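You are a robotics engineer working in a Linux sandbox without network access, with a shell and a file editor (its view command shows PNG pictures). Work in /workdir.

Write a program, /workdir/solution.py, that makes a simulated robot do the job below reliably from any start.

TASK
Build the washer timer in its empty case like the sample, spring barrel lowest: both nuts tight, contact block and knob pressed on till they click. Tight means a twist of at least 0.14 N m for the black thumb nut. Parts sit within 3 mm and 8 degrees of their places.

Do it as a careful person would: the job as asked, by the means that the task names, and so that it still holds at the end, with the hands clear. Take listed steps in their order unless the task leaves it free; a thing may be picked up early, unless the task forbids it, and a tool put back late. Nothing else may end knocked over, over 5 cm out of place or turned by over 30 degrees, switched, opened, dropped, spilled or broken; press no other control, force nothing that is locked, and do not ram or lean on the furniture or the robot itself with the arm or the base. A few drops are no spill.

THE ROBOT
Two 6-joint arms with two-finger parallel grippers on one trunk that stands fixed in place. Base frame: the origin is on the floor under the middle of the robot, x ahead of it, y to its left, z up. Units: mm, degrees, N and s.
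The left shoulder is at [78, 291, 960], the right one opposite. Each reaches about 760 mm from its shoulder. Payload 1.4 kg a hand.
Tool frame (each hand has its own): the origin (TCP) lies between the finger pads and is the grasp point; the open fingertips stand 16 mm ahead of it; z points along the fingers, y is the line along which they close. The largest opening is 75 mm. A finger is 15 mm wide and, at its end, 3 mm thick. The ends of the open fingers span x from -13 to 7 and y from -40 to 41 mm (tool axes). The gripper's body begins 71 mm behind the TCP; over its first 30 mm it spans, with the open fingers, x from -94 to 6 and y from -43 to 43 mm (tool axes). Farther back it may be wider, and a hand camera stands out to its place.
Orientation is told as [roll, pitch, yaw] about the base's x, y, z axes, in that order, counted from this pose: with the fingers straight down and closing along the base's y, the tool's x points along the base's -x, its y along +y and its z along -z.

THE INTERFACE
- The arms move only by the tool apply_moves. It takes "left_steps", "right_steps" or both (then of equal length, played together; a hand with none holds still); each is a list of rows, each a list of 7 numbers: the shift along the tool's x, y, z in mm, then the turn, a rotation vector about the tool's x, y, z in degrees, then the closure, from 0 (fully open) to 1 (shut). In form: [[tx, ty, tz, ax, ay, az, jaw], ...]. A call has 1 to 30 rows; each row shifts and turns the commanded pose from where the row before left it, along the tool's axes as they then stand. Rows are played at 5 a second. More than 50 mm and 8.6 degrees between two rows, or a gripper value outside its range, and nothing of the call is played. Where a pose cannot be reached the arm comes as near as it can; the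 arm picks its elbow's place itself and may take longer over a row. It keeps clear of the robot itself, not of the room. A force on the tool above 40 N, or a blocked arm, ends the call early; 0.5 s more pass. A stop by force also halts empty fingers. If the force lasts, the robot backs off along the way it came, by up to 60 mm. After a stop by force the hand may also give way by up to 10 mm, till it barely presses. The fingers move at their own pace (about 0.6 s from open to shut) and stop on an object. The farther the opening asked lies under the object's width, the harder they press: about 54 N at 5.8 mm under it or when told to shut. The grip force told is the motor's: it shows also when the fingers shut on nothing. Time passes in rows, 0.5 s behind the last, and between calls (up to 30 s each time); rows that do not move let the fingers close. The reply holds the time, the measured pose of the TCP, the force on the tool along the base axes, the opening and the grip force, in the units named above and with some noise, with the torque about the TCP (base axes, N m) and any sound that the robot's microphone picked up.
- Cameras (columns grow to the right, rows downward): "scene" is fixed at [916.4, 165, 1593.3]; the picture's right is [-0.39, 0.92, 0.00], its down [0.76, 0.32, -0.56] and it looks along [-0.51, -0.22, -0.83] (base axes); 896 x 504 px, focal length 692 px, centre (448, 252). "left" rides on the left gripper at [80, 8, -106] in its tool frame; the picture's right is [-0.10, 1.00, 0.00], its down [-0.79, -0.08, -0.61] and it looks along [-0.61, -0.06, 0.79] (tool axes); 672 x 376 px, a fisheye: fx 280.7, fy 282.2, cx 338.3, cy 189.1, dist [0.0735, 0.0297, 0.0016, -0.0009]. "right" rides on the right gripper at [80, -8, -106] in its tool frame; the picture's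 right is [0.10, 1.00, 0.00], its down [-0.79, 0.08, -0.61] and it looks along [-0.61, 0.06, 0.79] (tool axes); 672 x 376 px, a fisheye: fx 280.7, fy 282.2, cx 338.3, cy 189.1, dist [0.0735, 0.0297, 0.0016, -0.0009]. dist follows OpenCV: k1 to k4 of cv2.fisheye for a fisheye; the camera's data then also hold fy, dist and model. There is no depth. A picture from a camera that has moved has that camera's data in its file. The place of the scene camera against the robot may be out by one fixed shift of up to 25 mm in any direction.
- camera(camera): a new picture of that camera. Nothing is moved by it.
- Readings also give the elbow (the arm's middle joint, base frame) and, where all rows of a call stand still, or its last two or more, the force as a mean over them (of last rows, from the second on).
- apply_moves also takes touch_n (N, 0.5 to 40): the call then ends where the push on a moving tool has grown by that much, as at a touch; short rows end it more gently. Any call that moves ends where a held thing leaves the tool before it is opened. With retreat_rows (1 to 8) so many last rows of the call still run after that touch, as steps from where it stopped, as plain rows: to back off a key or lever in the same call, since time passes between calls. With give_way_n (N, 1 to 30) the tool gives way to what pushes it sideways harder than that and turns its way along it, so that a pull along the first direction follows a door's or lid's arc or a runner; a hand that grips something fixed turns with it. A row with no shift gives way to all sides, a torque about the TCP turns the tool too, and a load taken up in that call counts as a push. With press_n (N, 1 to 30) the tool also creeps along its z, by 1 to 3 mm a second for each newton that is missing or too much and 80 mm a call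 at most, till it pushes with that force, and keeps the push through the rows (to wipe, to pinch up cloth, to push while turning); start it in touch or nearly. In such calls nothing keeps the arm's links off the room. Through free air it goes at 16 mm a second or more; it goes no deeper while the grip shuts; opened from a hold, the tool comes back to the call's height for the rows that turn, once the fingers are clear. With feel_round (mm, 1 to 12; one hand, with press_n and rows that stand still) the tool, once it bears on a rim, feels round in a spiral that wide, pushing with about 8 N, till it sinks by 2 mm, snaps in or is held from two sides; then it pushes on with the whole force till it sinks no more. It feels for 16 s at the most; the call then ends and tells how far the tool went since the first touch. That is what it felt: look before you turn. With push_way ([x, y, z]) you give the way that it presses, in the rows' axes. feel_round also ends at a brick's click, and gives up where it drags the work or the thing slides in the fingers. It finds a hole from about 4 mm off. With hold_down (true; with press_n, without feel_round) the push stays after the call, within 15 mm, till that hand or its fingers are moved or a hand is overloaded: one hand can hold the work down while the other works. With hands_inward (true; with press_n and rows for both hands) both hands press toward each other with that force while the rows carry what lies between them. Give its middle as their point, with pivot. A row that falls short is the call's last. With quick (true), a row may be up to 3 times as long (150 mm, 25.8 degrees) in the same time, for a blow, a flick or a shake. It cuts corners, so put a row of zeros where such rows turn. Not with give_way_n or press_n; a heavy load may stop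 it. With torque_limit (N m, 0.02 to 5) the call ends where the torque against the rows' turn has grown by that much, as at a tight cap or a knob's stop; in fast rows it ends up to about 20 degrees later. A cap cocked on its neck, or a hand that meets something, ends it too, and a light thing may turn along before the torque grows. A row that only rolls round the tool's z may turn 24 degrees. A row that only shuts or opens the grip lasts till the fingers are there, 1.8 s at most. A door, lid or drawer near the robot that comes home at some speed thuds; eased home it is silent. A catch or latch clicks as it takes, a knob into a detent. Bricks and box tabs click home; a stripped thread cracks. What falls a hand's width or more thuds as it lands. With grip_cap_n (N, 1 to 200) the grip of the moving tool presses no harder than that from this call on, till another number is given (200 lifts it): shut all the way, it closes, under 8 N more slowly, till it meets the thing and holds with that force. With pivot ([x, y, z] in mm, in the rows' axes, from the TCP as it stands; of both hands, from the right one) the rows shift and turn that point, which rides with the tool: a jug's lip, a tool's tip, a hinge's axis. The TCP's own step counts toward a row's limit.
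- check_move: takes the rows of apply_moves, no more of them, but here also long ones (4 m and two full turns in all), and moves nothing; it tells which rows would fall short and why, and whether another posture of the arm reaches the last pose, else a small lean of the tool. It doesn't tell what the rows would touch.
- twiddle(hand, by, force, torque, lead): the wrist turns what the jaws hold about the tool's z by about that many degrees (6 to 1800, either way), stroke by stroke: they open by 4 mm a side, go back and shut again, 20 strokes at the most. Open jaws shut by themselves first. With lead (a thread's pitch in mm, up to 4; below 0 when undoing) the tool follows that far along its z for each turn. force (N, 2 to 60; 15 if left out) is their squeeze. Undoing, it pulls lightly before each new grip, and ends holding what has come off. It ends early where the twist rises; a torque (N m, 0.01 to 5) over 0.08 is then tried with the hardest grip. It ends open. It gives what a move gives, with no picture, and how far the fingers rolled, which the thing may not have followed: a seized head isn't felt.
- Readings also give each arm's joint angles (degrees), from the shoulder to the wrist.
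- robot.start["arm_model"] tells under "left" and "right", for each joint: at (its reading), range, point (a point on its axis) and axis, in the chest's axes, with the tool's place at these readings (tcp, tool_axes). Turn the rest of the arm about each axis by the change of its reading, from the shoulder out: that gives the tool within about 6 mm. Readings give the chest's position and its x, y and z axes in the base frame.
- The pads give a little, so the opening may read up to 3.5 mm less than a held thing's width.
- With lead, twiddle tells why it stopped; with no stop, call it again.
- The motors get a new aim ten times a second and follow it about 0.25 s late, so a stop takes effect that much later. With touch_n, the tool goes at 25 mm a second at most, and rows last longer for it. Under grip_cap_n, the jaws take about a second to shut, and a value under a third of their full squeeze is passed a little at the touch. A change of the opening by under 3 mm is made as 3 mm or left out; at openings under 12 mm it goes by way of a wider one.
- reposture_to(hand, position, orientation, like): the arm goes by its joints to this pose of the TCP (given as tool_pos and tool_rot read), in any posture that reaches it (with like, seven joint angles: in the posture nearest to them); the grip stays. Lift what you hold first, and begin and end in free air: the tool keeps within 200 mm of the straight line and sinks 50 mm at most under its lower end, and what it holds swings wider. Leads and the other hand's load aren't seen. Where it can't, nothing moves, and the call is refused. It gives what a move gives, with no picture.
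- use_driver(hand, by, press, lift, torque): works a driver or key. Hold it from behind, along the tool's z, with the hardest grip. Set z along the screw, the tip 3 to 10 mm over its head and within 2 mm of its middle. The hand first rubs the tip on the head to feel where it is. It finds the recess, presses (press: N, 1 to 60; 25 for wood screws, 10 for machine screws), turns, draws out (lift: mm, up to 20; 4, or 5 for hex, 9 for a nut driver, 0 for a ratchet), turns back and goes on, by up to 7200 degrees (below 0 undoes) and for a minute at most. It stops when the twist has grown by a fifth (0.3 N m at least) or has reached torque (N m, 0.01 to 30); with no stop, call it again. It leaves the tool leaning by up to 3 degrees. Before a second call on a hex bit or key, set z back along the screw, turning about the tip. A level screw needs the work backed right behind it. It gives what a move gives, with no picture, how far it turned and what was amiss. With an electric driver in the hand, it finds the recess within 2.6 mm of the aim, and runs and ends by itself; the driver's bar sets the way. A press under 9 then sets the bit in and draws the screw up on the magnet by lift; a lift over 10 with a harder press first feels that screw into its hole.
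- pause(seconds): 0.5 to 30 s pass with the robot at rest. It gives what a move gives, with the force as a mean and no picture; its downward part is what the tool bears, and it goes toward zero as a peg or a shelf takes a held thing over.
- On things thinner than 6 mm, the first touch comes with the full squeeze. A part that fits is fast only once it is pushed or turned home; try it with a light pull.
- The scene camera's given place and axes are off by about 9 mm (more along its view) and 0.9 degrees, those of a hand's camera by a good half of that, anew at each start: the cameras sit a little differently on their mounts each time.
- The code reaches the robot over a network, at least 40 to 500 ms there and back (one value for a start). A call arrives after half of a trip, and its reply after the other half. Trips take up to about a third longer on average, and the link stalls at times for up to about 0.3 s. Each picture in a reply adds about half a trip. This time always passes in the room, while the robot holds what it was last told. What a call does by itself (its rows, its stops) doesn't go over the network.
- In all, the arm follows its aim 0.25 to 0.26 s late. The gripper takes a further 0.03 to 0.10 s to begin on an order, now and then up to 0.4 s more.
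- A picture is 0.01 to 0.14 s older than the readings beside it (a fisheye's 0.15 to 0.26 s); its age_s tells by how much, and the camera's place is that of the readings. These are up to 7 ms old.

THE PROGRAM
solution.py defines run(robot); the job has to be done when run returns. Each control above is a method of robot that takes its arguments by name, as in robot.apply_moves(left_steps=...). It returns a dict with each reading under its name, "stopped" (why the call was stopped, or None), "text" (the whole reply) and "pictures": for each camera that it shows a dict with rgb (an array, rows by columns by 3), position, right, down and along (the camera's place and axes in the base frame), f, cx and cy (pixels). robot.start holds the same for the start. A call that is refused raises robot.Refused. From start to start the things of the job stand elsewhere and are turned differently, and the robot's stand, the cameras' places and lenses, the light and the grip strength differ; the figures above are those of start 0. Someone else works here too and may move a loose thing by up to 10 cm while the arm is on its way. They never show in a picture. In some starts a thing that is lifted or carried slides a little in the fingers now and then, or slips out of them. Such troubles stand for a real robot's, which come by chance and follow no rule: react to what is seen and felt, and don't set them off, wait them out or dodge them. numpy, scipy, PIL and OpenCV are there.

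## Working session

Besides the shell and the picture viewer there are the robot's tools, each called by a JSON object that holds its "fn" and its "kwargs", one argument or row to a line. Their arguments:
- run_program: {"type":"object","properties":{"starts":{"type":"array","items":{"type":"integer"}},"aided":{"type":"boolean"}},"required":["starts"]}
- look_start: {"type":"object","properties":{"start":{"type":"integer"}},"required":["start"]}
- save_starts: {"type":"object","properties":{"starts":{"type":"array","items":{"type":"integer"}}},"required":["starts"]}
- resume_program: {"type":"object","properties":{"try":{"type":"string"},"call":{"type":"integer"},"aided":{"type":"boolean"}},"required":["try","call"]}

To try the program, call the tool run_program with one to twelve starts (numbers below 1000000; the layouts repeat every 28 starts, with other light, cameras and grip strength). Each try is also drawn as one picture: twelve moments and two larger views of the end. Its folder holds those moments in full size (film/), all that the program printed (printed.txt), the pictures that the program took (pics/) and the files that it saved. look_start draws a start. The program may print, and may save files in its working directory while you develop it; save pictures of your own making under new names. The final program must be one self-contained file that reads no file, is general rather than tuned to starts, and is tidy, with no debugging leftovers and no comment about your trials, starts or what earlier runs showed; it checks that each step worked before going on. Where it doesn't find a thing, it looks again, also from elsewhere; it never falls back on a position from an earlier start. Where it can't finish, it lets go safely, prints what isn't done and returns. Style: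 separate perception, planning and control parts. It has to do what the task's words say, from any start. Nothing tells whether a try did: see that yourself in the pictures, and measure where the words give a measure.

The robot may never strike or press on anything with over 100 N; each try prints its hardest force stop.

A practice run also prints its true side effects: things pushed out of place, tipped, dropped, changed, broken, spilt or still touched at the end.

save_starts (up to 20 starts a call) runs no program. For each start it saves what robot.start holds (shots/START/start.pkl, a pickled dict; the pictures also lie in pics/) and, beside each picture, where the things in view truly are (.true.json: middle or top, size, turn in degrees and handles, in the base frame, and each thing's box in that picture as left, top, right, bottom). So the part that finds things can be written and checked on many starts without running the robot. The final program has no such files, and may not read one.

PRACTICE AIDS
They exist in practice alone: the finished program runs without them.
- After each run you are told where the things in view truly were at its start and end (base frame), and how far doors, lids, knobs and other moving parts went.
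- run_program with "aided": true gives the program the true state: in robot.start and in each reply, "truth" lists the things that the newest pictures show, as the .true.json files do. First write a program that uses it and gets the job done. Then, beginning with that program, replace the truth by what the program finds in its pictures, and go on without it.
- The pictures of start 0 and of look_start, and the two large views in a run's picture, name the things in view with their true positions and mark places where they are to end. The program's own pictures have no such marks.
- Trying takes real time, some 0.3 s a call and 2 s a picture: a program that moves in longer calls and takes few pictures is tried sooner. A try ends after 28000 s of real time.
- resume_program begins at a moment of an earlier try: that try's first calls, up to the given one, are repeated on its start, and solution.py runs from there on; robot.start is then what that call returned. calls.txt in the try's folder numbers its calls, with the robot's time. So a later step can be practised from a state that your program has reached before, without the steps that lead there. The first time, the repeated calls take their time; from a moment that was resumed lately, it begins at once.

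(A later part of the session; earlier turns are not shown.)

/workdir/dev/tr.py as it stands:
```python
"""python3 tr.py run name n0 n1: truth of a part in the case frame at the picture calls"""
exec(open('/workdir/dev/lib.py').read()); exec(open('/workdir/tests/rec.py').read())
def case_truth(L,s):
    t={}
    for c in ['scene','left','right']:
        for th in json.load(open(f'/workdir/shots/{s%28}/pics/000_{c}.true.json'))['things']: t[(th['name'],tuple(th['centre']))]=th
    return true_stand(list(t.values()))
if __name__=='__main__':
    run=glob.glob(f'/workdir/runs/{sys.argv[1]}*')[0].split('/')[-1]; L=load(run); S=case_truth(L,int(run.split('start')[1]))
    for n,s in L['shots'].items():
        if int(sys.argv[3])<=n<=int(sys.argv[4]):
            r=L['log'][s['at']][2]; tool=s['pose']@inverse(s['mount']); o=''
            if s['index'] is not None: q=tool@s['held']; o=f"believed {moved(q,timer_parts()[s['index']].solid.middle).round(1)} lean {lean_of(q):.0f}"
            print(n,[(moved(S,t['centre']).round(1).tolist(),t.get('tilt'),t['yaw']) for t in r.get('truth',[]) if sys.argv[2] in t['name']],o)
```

```bash
cd /workdir && awk -F'|' '$1>=140 && $1<=165' runs/029_start105/notes.txt | cut -c1-170 | head -50; echo; awk -F'|' '$1>=270 && $1<=325' runs/029_start98/notes.txt | cut -c1-170 | head -70
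```

```text
141|307   lowered [-0.5 -0.0 0.8 0.1 0.1 -0.0]
144|310      cam 0.80/531 s3 [-0.1 -0.3 0.1]
144|310   check 0.98/58 height 15.1 lean 3 0.9 0.9 0.9 0.9 1.0 1.0 1.0 1.0
146|315      cam 0.86/1192 s1 [0.5 -0.1 -0.2]
146|315   check 0.46/80 height 22.8 lean 3 0.8 0.8 0.8 0.8 0.2 0.2 0.2 0.2
146|315 == switch cam right 3 [0.0 22.0 64.5] 10/-10 [0.0 22.0 41.7] 10/-10 12.0
148|318      cam 0.88/1138 s1 [-0.3 0.1 -0.2]
148|318    sight 0.32 [-15.0 1.0 0.0]
148|318    sight 0.32 [-15.0 1.0 0.0]
148|318    fit 0.73/78 sink 0.3 [0.9 0.3 -0.0] [-14.1 23.3 64.5] lean 0 ray -0.85
148|318 >> the switch cam lies elsewhere
149|321 == switch cam right 3 [-14.1 23.3 64.5] 10/-10 [0.0 22.0 41.7] 10/-10 12.0
151|324      cam 0.89/1168 s8 [0.3 -0.4 0.4]
151|324    sight 0.31 [-3.0 0.0 0.0]
151|324    sight 0.31 [-3.0 0.0 0.0]
151|324    fit 0.78/78 sink 0.3 [1.1 0.5 -0.0] [-16.1 23.8 64.5] lean 0 ray -0.83
153|327      cam 0.84/1142 s6 [-0.9 0.0 -0.4]
153|327    fit 0.66/72 sink 0.3 [-3.8 0.5 -0.0] [-20.0 24.2 63.8] lean 0 ray -0.73
155|329      cam 0.82/1101 s1 [0.2 0.1 0.1]
155|329    fit 0.66/74 sink 0.3 [-2.8 0.5 -0.0] [-22.1 24.6 63.8] lean 0 ray -0.70
155|329   at grip: ahead -2.2 aside -0.3 deep -0.0 open 57
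157|335   shut 0.0 17.2
157|335 >> the switch cam is not between the fingers
162|344      cam 0.74/769 s1 [0.3 -0.2 -0.6]
164|348      cam 0.88/441 s1 [-0.3 0.0 -0.2]

270|675      cam 0.75/893 s1 [0.3 -0.5 0.3]
272|678      cam 0.55/326 s1 [-0.3 -0.2 0.3]
274|683      cam 0.64/123 s1 [0.2 0.3 0.2]
276|686      cam rejected 0.38/51 s0 [0.0 0.0 0.0]
278|692      cam 0.79/882 s0 [0.1 -0.1 -0.5]
282|706      cam 0.78/939 s1 [0.4 0.6 -0.3]
284|709      cam 0.75/884 s1 [0.1 0.3 0.1]
284|709 survey top p[-108.0 -194.0 10.0]0.40 thumb[-88.0 254.0 0.0]0.43 thumb[72.0 -73.0 0.0]0.33 knob[-27.0 228.0 0.0]0.47
285|731 == thumb nut PULL left 32 [72.0 -73.0 0.0] 47/-100 [14.6 82.7 0.0]
288|738      cam 0.65/583 s5 [1.4 1.0 0.9]
291|745      cam 0.75/702 s2 [-0.2 -0.5 0.9]
291|745    sight 0.35 [0.0 0.0 0.0]
291|745    sight 0.35 [0.0 0.0 0.0]
291|745    fit 0.75/105 sink 0.3 [0.0 -1.0 0.0] [72.1 -74.0 0.0] lean 0 ray -0.61
293|749      cam 0.66/600 s3 [-0.7 0.1 1.0]
295|752      cam 0.51/401 s1 [-0.1 -0.1 0.0]
295|752    fit 0.49/92 sink 0.3 [0.6 0.6 -0.9] [72.0 -74.0 0.0] lean 0 ray -0.28
296|755   deepen 4.5
297|757   deepen 1.6
299|758      cam 0.49/274 s5 [-0.2 -0.3 0.4]
299|758    fit 0.29/44 sink 0.2 [1.0 -0.1 -0.6] [72.2 -74.3 -0.3] lean 0 ray -0.16
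299|758    unclear 0.66
299|758    sight 0.00 [3.0 9.0 0.0]
299|758   at grip: ahead -4.1 aside -2.3 deep -0.7 open 7
302|762      cam 0.49/397 s10 [-0.0 0.4 -0.7]
302|762    fit 0.46/94 sink 0.2 [0.4 -1.1 0.9] [71.9 -74.3 0.2] lean 0 ray -0.30
304|765      cam 0.48/280 s2 [0.1 -0.3 -0.1]
304|765    fit 0.33/42 sink 0.3 [0.2 0.6 -1.0] [71.7 -73.5 -0.1] lean 0 ray -0.18
304|765    unclear 0.62
304|765    sight 0.00 [1.0 2.0 0.0]
304|765   at grip: ahead 2.2 aside -0.1 deep -1.7 open 7
305|770   pulled [0.1 0.7 0.7]
308|777      cam 0.72/699 s2 [-1.0 0.6 -0.3]
308|777    sight 0.03 [7.0 -20.0 0.0]
308|777    sight 0.15 [9.0 -33.0 0.0]
308|777 >> the thumb nut is not where it was seen
311|783      cam 0.73/941 s0 [-0.2 0.2 0.2]
313|787      cam 0.75/773 s1 [0.2 -0.6 0.4]
315|791      cam 0.85/711 s1 [0.2 0.7 -0.1]
317|795      cam 0.83/680 s1 [-0.3 0.4 0.1]
319|801      cam 0.77/755 s1 [-0.1 0.1 -0.8]
323|816      cam 0.73/723 s1 [-0.2 -0.5 -0.1]
325|819      cam 0.74/744 s3 [0.8 0.7 -0.0]
325|819 survey top p[-107.0 -194.0 10.0]0.37 thumb[-87.0 253.0 0.0]0.47 thumb? knob[-27.0 226.0 0.0]0.43
```

```bash
cd /workdir && grep "stroke " runs/029_start107/notes.txt | sed -n 14,30p | cut -c1-150; awk -F'|' '$1>=880 && $1<=985' runs/029_start98/notes.txt | grep -v "cam 0\.\|stroke" | cut -c1-170 | head -50; cd dev; python3 show.py 029_start105 144 146 --part 5 --half 90 --scale 3 --cols 2; cp ../v/a.png ../v/b.png;  python3 show.py 029_start98 308 315 --full --scale 1 --cols 2;  python3 tr.py 029_start98 nut 305 316; python3 tr.py 029_start96 nut 558 562
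```

```text
339|829   stroke [0.3 -0.7 -0.3] 18.7 [16.8 -6.6 1.0] at -42 M [0.0, 0.03, -0.07] 42.4
346|844   stroke [-0.2 -0.4 0.8] 18.7 [-0.0 3.5 1.1] at -73 M [0.03, -0.07, 0.8] 54.3
351|857   stroke [-0.2 0.1 -0.1] 18.7 [0.2 2.1 0.8] at -74 M [0.04, -0.05, 0.8] 54.9
383|926   stroke [0.6 -0.8 0.6] 18.3 [1.5 -0.1 0.7] at -59 M [0.22, -0.17, 0.07] 54.5
388|940   stroke [0.4 -0.3 -0.1] 18.3 [1.7 -0.7 -0.0] at -59 M [0.13, -0.01, 0.04] 54.4
393|953   stroke [-0.0 0.4 0.9] 18.3 [2.1 -1.1 0.9] at -59 M [0.04, -0.22, 0.04] 54.9
399|968   stroke [0.5 -0.4 -1.4] 18.3 [1.5 -0.7 -1.1] at -59 M [0.16, -0.35, 0.07] 54.8
405|982   stroke [0.2 0.2 -0.8] 18.3 [2.1 -1.1 -0.9] at -59 M [0.08, -0.02, 0.05] 54.9
412|998   stroke [0.6 -0.6 -0.4] 18.3 [1.6 -0.1 -0.6] at -59 M [0.28, -0.28, 0.06] 54.9
418|1013   stroke [0.7 -0.8 -1.0] 18.4 [1.3 -0.0 -1.0] at -59 M [0.22, -0.38, 0.07] 54.9
423|1026   stroke [0.2 0.2 -0.4] 18.3 [1.9 -0.8 -0.2] at -59 M [0.28, -0.25, 0.06] 55.7
428|1039   stroke [-0.1 -0.0 0.2] 18.4 [1.9 -0.7 0.2] at -59 M [0.33, -0.36, 0.07] 54.5
433|1053   stroke [-0.2 1.1 -0.3] 18.4 [2.2 -0.6 -0.2] at -59 M [0.25, -0.14, 0.09] 55.2
439|1067   stroke [0.4 -0.2 -0.4] 18.4 [1.6 -0.1 -0.4] at -59 M [0.11, -0.01, 0.09] 54.7
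444|1080   stroke [0.4 -0.5 -1.4] 18.5 [1.5 -0.1 -1.4] at -58 M [0.08, 0.02, 0.15] 55.1
449|1094   stroke [0.5 -0.4 -1.0] 18.5 [16.5 -6.4 2.3] at -43 M [0.0, 0.04, -0.02] 37.5
456|1109   stroke [0.5 -0.2 0.9] 18.7 [11.8 -12.6 2.7] at -60 M [0.02, 0.0, -0.03] 41.9
881|2362   check 0.77/81 height -0.3 lean 0 0.8 0.3 0.2 0.1 0.2
882|2365 checkpoint thumb nut
898|2405 survey thumb? knob[-27.0 226.0 0.0]0.46
908|2436      cam rejected 0.57/11 s0 [0.0 0.0 0.0]
916|2460 survey thumb? knob[-26.0 228.0 0.0]0.60
926|2492      cam rejected 0.39/56 s0 [0.0 0.0 0.0]
934|2515 survey thumb? knob[-27.0 228.0 0.0]0.53
934|2515 >> the thumb nut is nowhere to be seen
952|2571 survey thumb[92.0 -21.0 -3.0]0.15 knob[-27.0 226.0 0.0]0.42
953|2583 == thumb nut left 5 [92.0 -21.0 -3.0] 40/-70 [0.0 60.0 56.7] 40/-60 12.0
956|2590    sight 0.13 [4.0 -5.0 0.0]
956|2590    sight 0.13 [4.0 -5.0 0.0]
956|2590    fit 0.38/104 sink 0.3 [-0.1 -0.0 -0.0] [95.9 -26.0 -3.0] lean 0 ray -0.55
958|2593    fit 0.28/101 sink 0.3 [-0.8 0.3 -1.7] [96.2 -25.0 -3.0] lean 0 ray -0.38
960|2596    fit 0.35/96 sink 0.3 [0.4 -0.0 1.0] [96.3 -25.3 -2.3] lean 0 ray -0.29
960|2596   at grip: ahead 0.7 aside -1.6 deep 0.9 open 36
962|2601   shut 18.7 57.6
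965|2607      steady 0.31 slid 0.42
965|2607    held 0.42/60 [0.3 0.1 -1.8 0.0 0.8 -0.0]
967|2610      steady 0.37 slid 0.42
967|2610    held 0.37/57 [-0.0 0.0 -0.1 -0.0 0.0 0.0]
967|2610   hover [-1.1 0.6 3.2 -0.0 0.2 0.2]
969|2614   peck [6.5 -1.1 -1.2 -0.6 -1.7 0.6] [-0.6 1.2 0.0]
972|2618      steady 0.36 slid 0.38
972|2618    held 0.36/57 [0.0 0.0 -0.0 -0.0 0.0 0.0]
972|2618   hover [-3.1 -0.5 2.8 0.1 0.1 -0.2]
974|2621      steady 0.34 slid 0.35
974|2621    held 0.34/58 [0.1 0.1 0.0 -0.0 -0.0 0.0]
974|2621   peck [-1.1 0.4 -2.1 0.7 -0.1 -0.8] [-0.4 0.5 0.0]
977|2625   check 0.24/100 height 1.5 lean 0 0.2 0.2 0.1 0.1 0.1
979|2630   check 0.28/100 height 2.8 lean 1 0.3 0.3 0.3 0.1 0.1
308 [([-87.7, 253.6, 6.0], 0, -43.0), ([96.8, -28.5, 4.0], 180, -176.0)] 
311 [([-87.7, 253.6, 6.0], 0, -43.0), ([96.8, -28.5, 4.0], 180, -176.0)] 
313 [([-87.7, 253.6, 6.0], 0, -43.0), ([96.8, -28.5, 4.0], 180, -176.0)] 
315 [([-87.7, 253.6, 6.0], 0, -43.0), ([96.8, -28.5, 4.0], 180, -176.0)] 
560 [([-0.7, -59.6, 63.0], 0, -38.0), ([-96.2, 296.0, 4.0], 17, -65.0)] 
```

View /workdir/v/b.png

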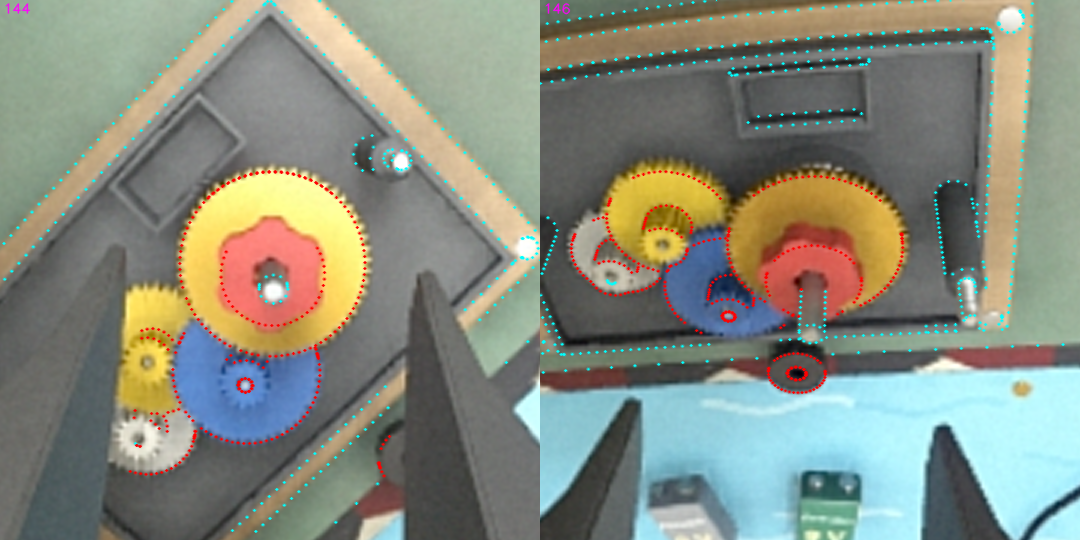

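View /workdir/v/a.png

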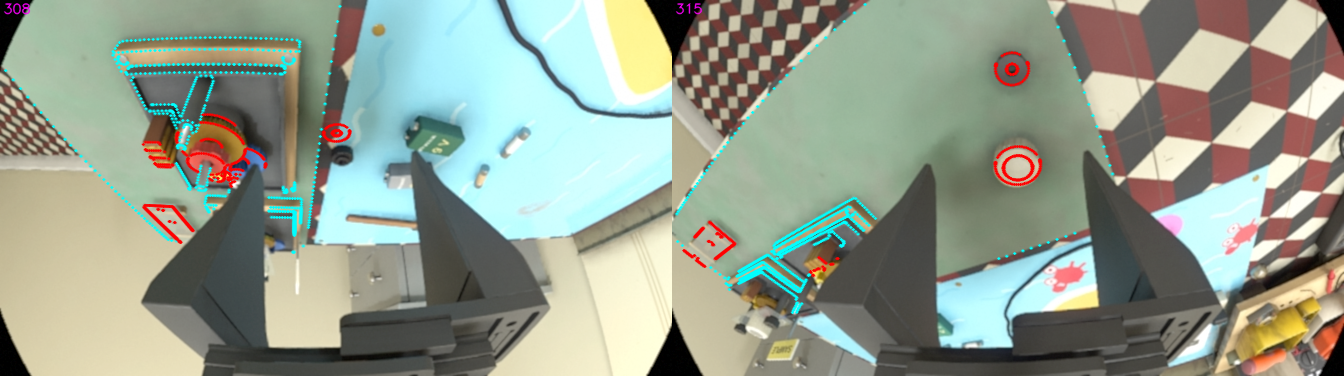

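```bash
cd /workdir; wc -l src/*.py; cat src/60_hand.py
```

```text
   224 src/10_geometry.py
   213 src/15_things.py
   269 src/20_tracking.py
   339 src/25_finding.py
   160 src/30_kinematics.py
   340 src/35_planning.py
   260 src/50_arm.py
   431 src/60_hand.py
   211 src/70_job.py
  2447 total
# ======================================================================================
# Control: what a hand can do with the parts
# ======================================================================================

class Lost(Trouble):
    """A part is not where it was thought to be."""


class Moved(Trouble):
    """A part was found somewhere else."""


def squared(held, solid):
    """How a part lies in the hand once the pads have shut on it."""
    across = held[:3, np.abs(held[1, :3]).argmax()]
    axes = Rotation.align_vectors((0, np.sign(across[1]), 0), across)[0].as_matrix()
    held = frame(axes, FINGERTIP - axes @ FINGERTIP) @ held
    return shifted(held, (0, -moved(held, solid.middle)[1], 0))


class Hand:
    """An arm that looks at the parts, takes them and builds them in."""
    PARKED = np.array([-55.0, -5, 95, 70, 90, 0])
    PECKS = ((0, 0), (0, 0), (-1.5, 0), (1.5, 0), (0, 0), (-3, 0), (3, 0), (0, 1.4), (0, -1.4), (0, 0),
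             (1.6, 1.6), (-1.6, -1.6), (1.6, -1.6), (-1.6, 1.6))      # along and across the camera's view
    HARD_TWIST = 0.16   # N m beyond the friction of the joints

    def __init__(self, robot, side, world):
        self.arm, self.world = Arm(robot, side), world
        self.calibrated = False
        self.part = None
        self.held = None        # the part in the tool frame
        self.width = 0.0        # of the part, between the fingers
        self.origin = None      # the pose in which the part was taken

    # -- getting about

    def outline(self):
        """Points over the hand and what it holds, in the tool frame."""
        points = hand_points(max(self.arm.opening, FULL_OPENING * (1 - self.arm.closure)))
        return points if self.part is None else np.vstack([points, moved(self.held, self.part.solid.points[::3])])

    def rise_needed(self):
        """A function that tells for tool poses how much higher the hand has to be to move sideways."""
        relief, points = Relief(self.world.bodies(self.part)), self.outline()
        return lambda tools: relief.rise(moved(tools, points))

    def rise(self, least=0.0):
        arm = self.arm
        height = max(self.rise_needed()(arm.tool), least)
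        out = way_out(arm.model, moved(arm.tool, self.outline()))
        if length(out) > 3:
            goal = shifted(raised(arm.tool, height), out)
            arm.lift(min(height, 15))
            arm.glide(goal)
        elif height > 3:
            arm.lift(height)

    def travel(self, goal, least=0.0):
        """Goes to a clear place over a goal, at least so much higher."""
        self.rise()
        rise = self.rise_needed()
        clear = shifted(goal, way_out(self.arm.model, moved(goal, self.outline())))
        self.arm.swing(self.arm.model.joints_for(raised(clear, max(rise(goal), rise(clear), least))), rise)

    def park(self):
        """Gets out of the other arm's way."""
        if np.abs(self.arm.joints - self.PARKED).max() > 5:
            if self.arm.model is None:
                self.arm.swing(self.PARKED)
            else:
                self.rise()
                self.arm.swing(self.PARKED, self.rise_needed())
        self.arm.aim = None     # a stop of the other arm resets the commanded pose of this one, too

    # -- looking

    def fit_view(self, picture, wide):
        """Fits a picture's pose to the case; also tells how surprising the result is."""
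        arm, others = self.arm, self.world.loose_bodies()
        arm.pose_picture(picture)
        doubt = arm.camera_doubt(picture.joints)
        fit = Fit(picture.pose) if wide else fit_camera(picture, doubt, others, (8, 5, 3, 2, 1.5))
        if wide or fit.count > 200 and fit.support < 0.4:
            fit = search_camera(picture, doubt * (1 if wide else 4), others)
        step = step_of(inverse(picture.pose) @ fit.pose)
        return fit, step @ np.linalg.solve(doubt + np.linalg.inv(fit.information + 1e-6 * np.eye(6)), step)

    def look(self, wide=False):
        """Takes a picture and learns from it where the hand is, if it shows the case clearly."""
        arm = self.arm
        if self.part is not None:
            self.part.pose = arm.tool @ self.held
        for _ in range(2):
            picture = arm.snap()
            fit, surprise = self.fit_view(picture, wide)
            if surprise < 60:
                break
            note(f"     cam surprised {fit.support:.2f}/{fit.count} s{surprise:.0f}")  #DBG
        before = arm.miss(HERE)  #DBG
        found = fit.support * fit.count
        if fit.support > 0.4 and found > 25 and (surprise < 12 + found / 5 or found > 300):
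            arm.learn(picture, fit, jolt=max(surprise - 15, 0) / 50)
            picture.fit = fit
        note(f"     cam {'rejected ' * (picture.fit is None)}{fit.support:.2f}/{fit.count} s{surprise:.0f}", before - arm.miss(HERE))  #DBG
        return picture

    def go_to_view(self, target, distance, elevation, swing=0.0):
        view = plan_view(self.arm.model, self.arm.mount, self.world.bodies(), target, distance, elevation, swing)
        if view is None:
            raise Trouble(f"the {self.arm.side} hand finds no place to look from")
        self.travel(view)

    def overview(self):
        """A picture of the table from the posture in which the arm began."""
        self.arm.choose_opening(FULL_OPENING)
        self.arm.swing(self.arm.chain.at)
        picture = self.arm.snap()
        picture.hide_hand(self.arm.mount, picture.opening)
        return picture

    def calibrate(self):
        """Learns the errors of the arm and of its camera's mount from three views of the case."""
        arm, pictures = self.arm, []
        arm.choose_opening(FULL_OPENING)
        for view in ((300, 62, 0), (260, 56, -35), (230, 48, 35)):
            self.go_to_view(np.array([0, -20, FLOOR]), *view)
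            pictures.append(self.look(wide=True))
        mount = fit_mount(pictures, arm.told_mount)
        note("mount", step_of(inverse(arm.told_mount) @ mount.pose), mount.support)  #DBG
        pictures = [picture for picture in pictures if picture.fit is not None]
        if not pictures or mount.support < 0.25:
            raise Trouble(f"the {arm.side} camera does not show the case and the fingers")
        arm.mount, arm.model = mount.pose, ArmModel(arm.chain, arm.model.stand)
        for picture in pictures:
            arm.learn(picture, picture.fit)
        self.world.base, self.calibrated = arm.model.base(), True

    def sight(self, picture, part, expected):
        """The pose of a part that should lie about where it is expected."""
        others = self.world.bodies(part)
        score, pose = sight_near(picture, part, expected, others)
        if score < SURE_SCORE:
            farther = sight_near(picture, part, expected, others, wide=True)
            if farther[0] > max(1.5 * score, LEAST_SCORE):
                score, pose = farther
        if score < 0.7 * LEAST_SCORE:
            self.world.false_leads.append((part.name, moved(expected, part.solid.middle)))
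            part.pose = None
            raise Lost(f"the {part.name} is not where it was seen")
        part.pose = self.measure(picture, part, pose).pose
        resting = settled(part, part.pose)
        step = step_of(inverse(settled(part, expected)) @ resting)
        if length(step[:3]) > 12 or not part.round and length(step[3:]) > 12:
            part.pose = resting
            raise Moved(f"the {part.name} lies elsewhere")
        return part.pose

    def measure(self, picture, part, pose):
        arm = self.arm
        sink = np.sqrt(arm.tool[2, :3] @ arm.model.doubt_at(arm.joints)[:3, :3] @ arm.tool[2, :3])
        return fit_resting(picture, part, pose, sink, self.world.bodies(part))

    def look_again(self, part, pose):
        """Measures a part once more after a short move; one that is hidden or barely shows keeps its pose."""
        seen = inverse(self.arm.tool) @ pose
        picture, others = self.look(), self.world.bodies(part)
        share = share_seen(picture, part, pose, others)
        fit = self.measure(picture, part, self.arm.tool @ seen)
        if share > 0.4 and fit.support > (0.25 if share > 0.8 else 0.4):
            return fit.pose
        note(f"   unclear {share:.2f}")  #DBG
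        score, found = sight_near(picture, part, settled(part, pose), others)
        if score > LEAST_SCORE and length((found - pose)[:2, 3]) > 5:
            part.pose = settled(part, found)
            raise Moved(f"the {part.name} has shifted")
        return pose

    def look_at_held(self):
        """Learns where the hand is and how the part lies in it, which may have slid."""
        self.check_hold()
        picture, part, tool = self.look(), self.part, self.arm.tool
        fit = fit_held(picture, part, tool, self.held, self.world.bodies(part))
        note(f"   held {fit.support:.2f}/{fit.count}", step_of(inverse(tool @ self.held) @ fit.pose))  #DBG
        if fit.support > 0.2:
            self.held = inverse(tool) @ fit.pose

    # -- taking and putting down

    def holds(self):
        return self.part is not None and -5.5 < self.arm.opening - self.width < 3

    def check_hold(self):
        if not self.holds():
            raise Lost(f"the {self.part.name} is not between the fingers")

    def widest_opening(self, part, tool, least):
        """How far the fingers can open at a tool pose without coming near other things."""
        openings = np.minimum(least + np.arange(0, 21, 4), FULL_OPENING)
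        cramp = Relief(self.world.bodies(part), part).cramp(moved(tool, hand_points(openings)))
        return openings[np.cumprod(cramp[1:] == 0).sum()]

    def reach_round(self, part, pose, grip):
        """Sets the open fingers down on both sides of a part; returns its pose."""
        arm, lead = self.arm, np.zeros(3)
        for attempt in range(4):
            overlap = moved(pose, part.corners)[:, 2].max() - moved(pose @ grip, FINGERTIP)[2]
            hover = np.clip(overlap + 4, 10, 22) + arm.slack()
            arm.glide(raised(pose @ grip, hover), pace=15)
            pose = self.look_again(part, pose)
            arm.dip(FINGERTIP, moved(pose @ grip, FINGERTIP) + lead + 4 * UP, 5 if part.hub else 4)
            arm.settle(FINGERTIP, moved(pose @ grip, FINGERTIP)[2])
            pose = self.look_again(part, pose)
            ahead, aside, deep = arm.miss(pose @ grip) @ level_axes(arm.tool)
            note(f"  at grip: ahead {ahead:.1f} aside {aside:.1f} deep {deep:.1f} open {arm.opening:.0f}")  #DBG
            shallowest = np.clip(overlap - 2.7, 3, 3 + attempt)
            if abs(ahead) < (2.8 if part.round else 4) and abs(aside) < 5 and -shallowest < deep < 6:
                return pose
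            lead += 0.6 * level_axes(arm.tool) @ np.clip((ahead, aside, 0), -5, 5)
            arm.lift(hover + 6)
        raise Trouble(f"the fingers do not get round the {part.name}")

    def inspect(self, part, expected):
        """The pose of a part, seen from a good place close by."""
        self.arm.choose_opening(FULL_OPENING)
        self.go_to_view(moved(expected, part.solid.middle), 160, 62)
        return self.sight(self.look(), part, expected)

    def approach(self, part, expected, tool, opening):
        """Sets the fingers down at a tool pose that is planned for the expected pose of a part; returns its pose."""
        self.arm.choose_opening(opening)
        self.travel(tool, least=50)
        picture = self.look()
        if share_seen(picture, part, expected, self.world.bodies(part)) > 0.85:
            pose = self.sight(picture, part, expected)
        else:
            pose = self.inspect(part, expected)
            self.arm.choose_opening(opening)
            self.travel(tool, least=50)
            self.look()
        grip, relief = inverse(expected) @ tool, Relief(self.world.bodies(part), part)
        if length((pose - expected)[:2, 3]) > 4 and np.isinf(relief.cramp(moved(pose @ grip, hand_points(opening)))):
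            part.pose = settled(part, pose)
            raise Moved(f"the {part.name} lies too near to other things for this grip")
        return self.reach_round(part, pose, grip)

    def take(self, part, transfer):
        arm, opening = self.arm, transfer.width + transfer.room
        tool = above_ground(transfer.start @ transfer.grip, hand_points(opening))
        opening = opening if part.hub else self.widest_opening(part, tool, opening)
        pose = self.approach(part, transfer.start, tool, opening)
        for force in (10, 200):     # a hard first touch can flip a small part
            arm.set_opening(0, grip_cap_n=force)
        self.held = squared(inverse(arm.tool) @ pose, part.solid)
        self.part, self.width, self.origin = part, transfer.width, transfer.start
        note("  shut", arm.opening, arm.reply[arm.side + "_grasp_force"])  #DBG
        self.check_hold()
        self.rise(least=25)

    def pull(self, part, pull):
        arm, expected = self.arm, part.pose
        hook = above_ground(pull.hook, hand_points(pull.opening))
        start = self.approach(part, expected, hook, pull.opening)
        goal = shifted(hook, (start - expected)[:3, 3] * (1, 1, 0) + pull.way + HOOK_GAP * unit(pull.way))
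        arm.glide(goal, pace=6, free=False)
        note("  pulled", arm.miss(goal))  #DBG
        part.pose = settled(part, shifted(start, pull.way))
        self.rise(least=50)
        part.pose = settled(part, self.inspect(part, part.pose))

    def let_go(self, pose):
        """Opens the fingers, leaves the part at a pose, and rises."""
        self.arm.set_opening(self.widest_opening(self.part, self.arm.tool, self.width + 9))
        self.part.pose, self.part = pose, None
        self.rise(least=45)

    def height_over(self, pose):
        return (self.arm.tool @ self.held)[2, 3] - pose[2, 3]

    def lower_to(self, pose):
        """Brings the held part down until it rests at a pose."""
        goal = above_ground(pose @ inverse(self.held), hand_points(self.width))
        if self.height_over(pose) > 14:
            self.arm.glide(raised(goal, 8), free=False)
        self.arm.glide(raised(goal, -2), pace=5, free=False)
        self.arm.settle(FINGERTIP, moved(goal, FINGERTIP)[2] + 1)
        self.check_hold()
        note("  lowered", step_of(inverse(pose) @ self.arm.tool @ self.held))  #DBG

    def put_down(self, pose):
        self.travel(pose @ inverse(self.held), least=35)
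        self.look_at_held()
        self.lower_to(pose)
        self.let_go(settled(self.part, raised(self.arm.tool @ self.held, -self.height_over(pose))))

    def release(self):
        """Puts back what the hand still holds, and gets clear of the things."""
        if self.part is not None:
            try:
                self.check_hold()
                self.put_down(self.origin)
            except Lost:
                self.let_go(None)
        self.rise(least=25)

    def set_down_here(self):
        """Lowers what the hand holds until it touches something, and lets it go."""
        if self.part is not None:
            self.arm.glide(raised(self.arm.tool, -self.height_over(HERE)), pace=5, free=False, touch_n=10)
            self.let_go(None)

    # -- building in

    def bring_over(self, seat):
        self.travel(raised(seat, self.part.entry) @ inverse(self.held), least=25)
        self.look_at_held()

    def sinks_in(self, seat):
        """Tells whether the held part, dipped at its entry, goes on down."""
        arm, part, height = self.arm, self.part, self.height_over(seat)
        inside = part.entry - (4.5 if part.entry > 12 else 2.5)
        for _ in range(3):
            if arm.clicked or height < inside:
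                break
            arm.deepen(3)
            before, height = height, self.height_over(seat)
            if height > before - 0.7:
                break
        self.check_hold()
        if part.fastening == "thread" and height < inside:      # a nut that is not on its stud would fall
            self.look_at_held()
            return self.height_over(seat) < inside + 0.5 and length((arm.tool @ self.held - seat)[:2, 3]) < 3.2
        return arm.clicked or height < inside

    def is_caught(self):
        """Lifts the held part off its entry; tells whether it stays there, as a nut that has taken its thread."""
        before = self.arm.tool
        self.arm.lift(14, free=False)
        return self.part.fastening == "thread" and -self.arm.miss(before)[2] < 5

    def thread_on(self, seat):
        """Gets the held part onto its pin, stud or shaft, or into its pocket, by light dips."""
        arm, part, lead = self.arm, self.part, np.zeros(3)
        for peck in self.PECKS:
            arm.glide(raised(seat, part.entry + 4.5) @ inverse(self.held), pace=9)
            self.look_at_held()
            note("  hover", step_of(inverse(raised(seat, part.entry)) @ arm.tool @ self.held))  #DBG
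            target = seat[:3, 3] + level_axes(arm.tool) @ (*peck, part.entry + 1)
            arm.dip(self.held[:3, 3], target + lead, 8, may_roll=part.round)
            lead += 0.4 * np.clip(target - (arm.tool @ self.held)[:3, 3], -3, 3) * (1, 1, 0)
            went_in = self.sinks_in(seat)
            note("  peck", step_of(inverse(raised(seat, part.entry)) @ arm.tool @ self.held), lead)  #DBG
            if went_in or self.is_caught():
                return
        raise Trouble(f"the {part.name} does not go on")

    def press(self, seat):
        """Pushes the held part down harder and harder until it clicks."""
        arm, point = self.arm, self.held[:3, 3]
        arm.take_command()
        per_newton, rest = arm.load(point, -UP), arm.aim
        for force in np.arange(4.0, 25, 4):
            done = arm.play(rest + np.outer([force - 2, force, force], per_newton))
            note(f"  press {force}", step_of(inverse(seat) @ arm.tool @ self.held), arm.reply[arm.side + "_force"])  #DBG
            if arm.clicked or not done:
                break
        if done:
            arm.play(rest + np.outer(np.linspace(force, 0, 4)[1:], per_newton))
        note(f"  eased", step_of(inverse(seat) @ arm.tool @ self.held), arm.reply[arm.side + "_force"])  #DBG
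        return arm.clicked

    def build_in(self, seat):
        part, self.arm.clicked = self.part, False
        self.thread_on(seat)
        if part.fastening == "click":
            if not self.press(seat):
                raise Trouble(f"the {part.name} does not click")
        elif not part.fastening:
            self.lower_to(seat)
        self.let_go(raised(seat, 4.6 * (part.fastening == "thread")))

    def height_of(self, part):
        """How far a part is seen to stand over its seat; None if it is not seen there."""
        picture, others = self.look(), self.world.bodies(part)
        doubt = spread((0.4, 0.4, 1.5), (1.5, 1.5, 0.3))
        fits = [fit_part(picture, part, raised(part.seat, height), doubt, others, (4, 3, 2, 1.5))
                for height in np.arange(0, part.entry + 1, 2.5)]
        fit = max(fits, key=lambda fit: fit.support * fit.count)
        height = fit.pose[2, 3] - part.seat[2, 3]
        note(f"  check {fit.support:.2f}/{fit.count} height {height:.1f} lean {lean_of(fit.pose):.0f}", *(f"{f.support:.1f}" for f in fits[:8]))  #DBG
        return height if fit.support > 0.38 and fit.count > 15 else None

    def stroke(self, nut, strokes):
        """Turns a nut by one stroke and goes back; tells the twist at its end, or None if the grip failed."""
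        arm, width, axis = self.arm, nut.widths[0], inverse(strokes.grip)[:3, 3]
        arm.dip(axis, nut.seat[:3, 3] + 6 * UP, 6, may_roll=True)
        arm.settle(axis, nut.seat[2, 3])
        arm.set_opening(0)
        m0, w = moved(arm.tool, axis) - nut.seat[:3, 3], arm.opening  #DBG
        arc = arm.model.joints_for(strokes.arc(strokes.first, strokes.last))
        turned_round = -5.5 < arm.opening - width < 3 and arm.follow(arc[1:], free=False, quick=True)
        twist = arm.reply[f"{arm.side}_wrist_torque"][2] if turned_round else None
        note("  stroke", m0, w, moved(arm.tool, axis) - nut.seat[:3, 3], f"at {strokes.heading_of(arm.tool):.0f}", "M", arm.reply[arm.side + "_wrist_torque"], arm.reply[arm.side + "_grasp_force"])  #DBG
        arm.set_opening(width + FINGER_ROOM)
        back = raised(strokes.arc(strokes.heading_of(arm.tool), strokes.first), 18)
        arm.follow(arm.model.joints_for(np.concatenate([raised(back[:1], -9), back])), quick=True)
        return twist

    def screw_down(self, nut, strokes):
        """Turns a nut until it lies on the plate and the fingers slip on it at their hardest grip."""
        arm, span = self.arm, strokes.first - strokes.last
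        arm.choose_opening(nut.widths[0] + FINGER_ROOM)
        self.travel(strokes.tools(strokes.last))
        for heading in (strokes.last, strokes.last + span / 2):
            arm.swing(arm.model.joints_for(raised(strokes.tools(heading), 25)))
            self.look()
        arm.follow(arm.model.joints_for(raised(strokes.arc(strokes.last + span / 2, strokes.first), 18)))
        twists, hard, failed, down_at = [], 0, 0, np.inf
        while failed < 5 and len(twists) * span < 11 * 360:
            if hard > 1 or failed or len(twists) % 5 == 0:
                height = self.height_of(nut)
                down_at = min(down_at, len(twists)) if height is not None and height < 1.1 else np.inf
                if down_at <= len(twists) - (0 if hard > 1 else 2.5 * 360 / span):
                    return self.rise(least=30)
            twist = self.stroke(nut, strokes)
            failed = failed + 1 if twist is None else 0
            if twist is not None:
                running = np.median(twists) if len(twists) > 3 else 0.1
                hard = hard + 1 if twist > running + self.HARD_TWIST else 0
                twists.append(twist)
        raise Trouble("the thumb nut does not get tight")
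```

```bash
cd /workdir; cat src/70_job.py
```

```text
# ======================================================================================
# The job
# ======================================================================================

class Job:
    """Decides what is done next, and by which hand."""
    LOOKOUTS = np.array([(40, 0, 0), (-50, 110, 0), (-50, 230, 0), (-50, 350, 0), (-100, 0, 0), (-70, -100, 0),
                         PLATE_AT])
    VANTAGES = ((230, 0), (200, 35), (280, -35))    # distance, and swing off the line from the shoulder

    def __init__(self, robot):
        self.robot, self.world = robot, World()
        self.hands = {side: Hand(robot, side, self.world) for side in ("left", "right")}
        self.surveys = 0

    # -- the hands

    def models(self):
        return {side: hand.arm.model for side, hand in self.hands.items()}

    def park(self, but=None):
        for hand in self.hands.values():
            if hand is not but:
                hand.park()

    def ready(self, side):
        """The hand of that side, calibrated, with the other one out of its way."""
        hand = self.hands[side]
        self.park(but=hand)
        if not hand.calibrated:
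            hand.calibrate()
        return hand

    def nearest_side(self, point):
        return min(self.hands, key=lambda side: length(self.models()[side].shoulder_at - point))

    def persist(self, attempts, step, *arguments):
        """Repeats a step until it tells that it is through."""
        for _ in range(attempts):
            try:
                for hand in self.hands.values():
                    if hand.part is not None:
                        hand.release()
                if step(*arguments):
                    return True
            except Trouble as trouble:
                print(trouble)
        return False

    def wind_up(self):
        """Leaves the hands empty and clear of the work."""
        for hand in self.hands.values():
            for step in [hand.release, hand.set_down_here] * (hand.part is not None) + [hand.park] * 2:
                try:
                    step()
                except Trouble as trouble:
                    print(trouble)

    # -- finding things

    def overviews(self):
        """Pictures of the whole table: the scene camera's, then those of the hands."""
        self.park()
        yield Picture(self.robot.camera(camera="scene")["pictures"]["scene"])
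        for hand in self.hands.values():
            self.park(but=hand)
            yield hand.overview()

    def find_case(self):
        """Finds the case and tells the arms where they stand."""
        for picture in self.overviews():
            base = find_case(picture)
            picture.pose = base @ picture.told
            to_camera = adjoint(inverse(picture.pose))
            fit = search_camera(picture, to_camera @ spread((4, 4, 20), (1, 1, 1.5)) @ to_camera.T, FURNITURE)
            if fit.support > 0.45:
                self.world.base = base
                for hand in self.hands.values():
                    hand.arm.model = ArmModel(hand.arm.chain, base)
                return True
        return False

    def survey(self, wanted):
        """Looks the whole workplace over with the hands' cameras, each time from other places."""
        pictures, (distance, swing) = [], self.VANTAGES[self.surveys % len(self.VANTAGES)]
        self.surveys += 1
        for target in sorted(self.LOOKOUTS, key=self.nearest_side):
            hand = self.ready(self.nearest_side(target))
            hand.arm.choose_opening(FULL_OPENING)
            try:
                hand.go_to_view(target, distance, 65, swing)
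            except Trouble as trouble:
                print(trouble)
            pictures.append(hand.look())
        self.world.survey(pictures, wanted)
        note("survey", *(f"{p.name[:5]}" + ("?" if p.pose is None else f"{p.pose[:3, 3].round()}{p.score:.2f}") for p in self.world.parts if not p.mounted))  #DBG
        return wanted.pose is not None

    def search(self, part):
        if any(self.survey(part) for _ in self.VANTAGES):
            return
        self.world.false_leads.clear()
        raise Lost(f"the {part.name} is nowhere to be seen")

    def check_seat(self, hand, part):
        """Looks if a part sits where it belongs; one that does not gets the pose in which it is seen."""
        most = 7 if part.fastening == "thread" else 2.2
        height = hand.height_of(part)
        if height is None or height > most:
            hand.go_to_view(part.seat[:3, 3], 160, 45)
            height = hand.height_of(part)
        part.pose = None if height is None else raised(part.seat, max(height, 0))
        part.mounted = height is not None and height < most and (part.fastening != "click" or hand.arm.clicked)

    # -- moving the parts

    def plan(self, part, failed, later=None):
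        """The next move for a part, planned for calibrated arms."""
        if part.pose is None:
            self.search(part)
        while True:
            move = plan_move(part, self.models(), Relief(self.world.bodies(part), part), failed, later)
            fresh = [side for side in ([move.side] if move else self.hands) if not self.hands[side].calibrated]
            if fresh:
                self.ready(fresh[0])
            elif move:
                return move
            else:
                self.ready(self.nearest_side(part.pose[:3, 3])).inspect(part, part.pose)
                raise Trouble(f"no hand can take the {part.name}")

    def make_move(self, part, move, failed):
        """Carries out a pull or a transfer; one that goes wrong is added to the failed ones."""
        hand, at_seat = self.ready(move.side), False
        if isinstance(move, Pull): note(f"== {part.name} PULL {move.side} {move.cost:.0f}", part.pose[:3, 3], desc(move.hook), move.way)  #DBG
        else: note(f"== {part.name} {move.side} {move.cost:.0f}", move.start[:3, 3], desc(move.start @ move.grip), move.end[:3, 3], desc(move.end @ move.grip), move.room)  #DBG
        try:
            if isinstance(move, Pull):
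                failed.append(move)
                hand.pull(part, move)
            elif move.final:
                hand.take(part, move)
                hand.bring_over(move.end)
                at_seat = True
                hand.build_in(move.end)
            else:
                hand.take(part, move)
                hand.put_down(move.end)
        except Trouble as trouble:
            print(trouble)
            at_seat &= not hand.holds()
            if isinstance(trouble, Lost):
                part.pose = None
            elif not isinstance(trouble, Moved) and isinstance(move, Transfer):
                failed.append(move)
            hand.release()
        if at_seat:
            self.check_seat(hand, part)

    def move_clear(self, part, failed):
        """Moves a loose part that the parts before it would hem in; tells whether it is clear."""
        later = Relief(self.world.bodies_before(part), part)
        if part.pose is not None and not is_hemmed_in(part, self.models(), later):
            return True
        self.make_move(part, self.plan(part, failed, later), failed)
        return False

    def tighten(self, nut):
        strokes = plan_strokes(nut, self.models(), Relief(self.world.bodies(nut), nut))
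        if strokes is None:
            raise Trouble("no hand can turn the thumb nut")
        hand = self.ready(strokes.side)
        note("strokes", strokes.side, desc(strokes.grip), strokes.first, strokes.last)  #DBG
        try:
            hand.screw_down(nut, strokes)
        except Trouble:
            hand.release()
            self.check_seat(hand, nut)
            raise
        nut.pose = nut.seat

    def advance(self, part, failed):
        """Takes a part one move further; tells whether it is built in for good."""
        if not part.mounted:
            self.make_move(part, self.plan(part, failed), failed)
        if part.mounted and part.fastening == "thread":
            self.tighten(part)
        return part.mounted

    def build(self):
        if self.world.base is None and not self.persist(2, self.find_case):
            return
        for number, part in enumerate(self.world.parts):
            if ONLY == ['survey']: return self.survey(part)  #DBG
            if part.done or ONLY and not any(name in part.name for name in ONLY): continue  #DBG
            checkpoint(self, part.name)  #DBG
            if part.kind == "plate":
                self.persist(1, self.survey, part)
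                for waiting in self.world.parts[number + 1:]:
                    self.persist(7, self.move_clear, waiting, [])
            part.done = self.persist(14, self.advance, part, [])
            if not part.done:
                return


def run(robot):
    job = Job(robot)
    job.build()
    job.wind_up()
    undone = [part.name for part in job.world.parts if not part.done]
    print("not done: " + ", ".join(undone) if undone else "the timer is built")
```

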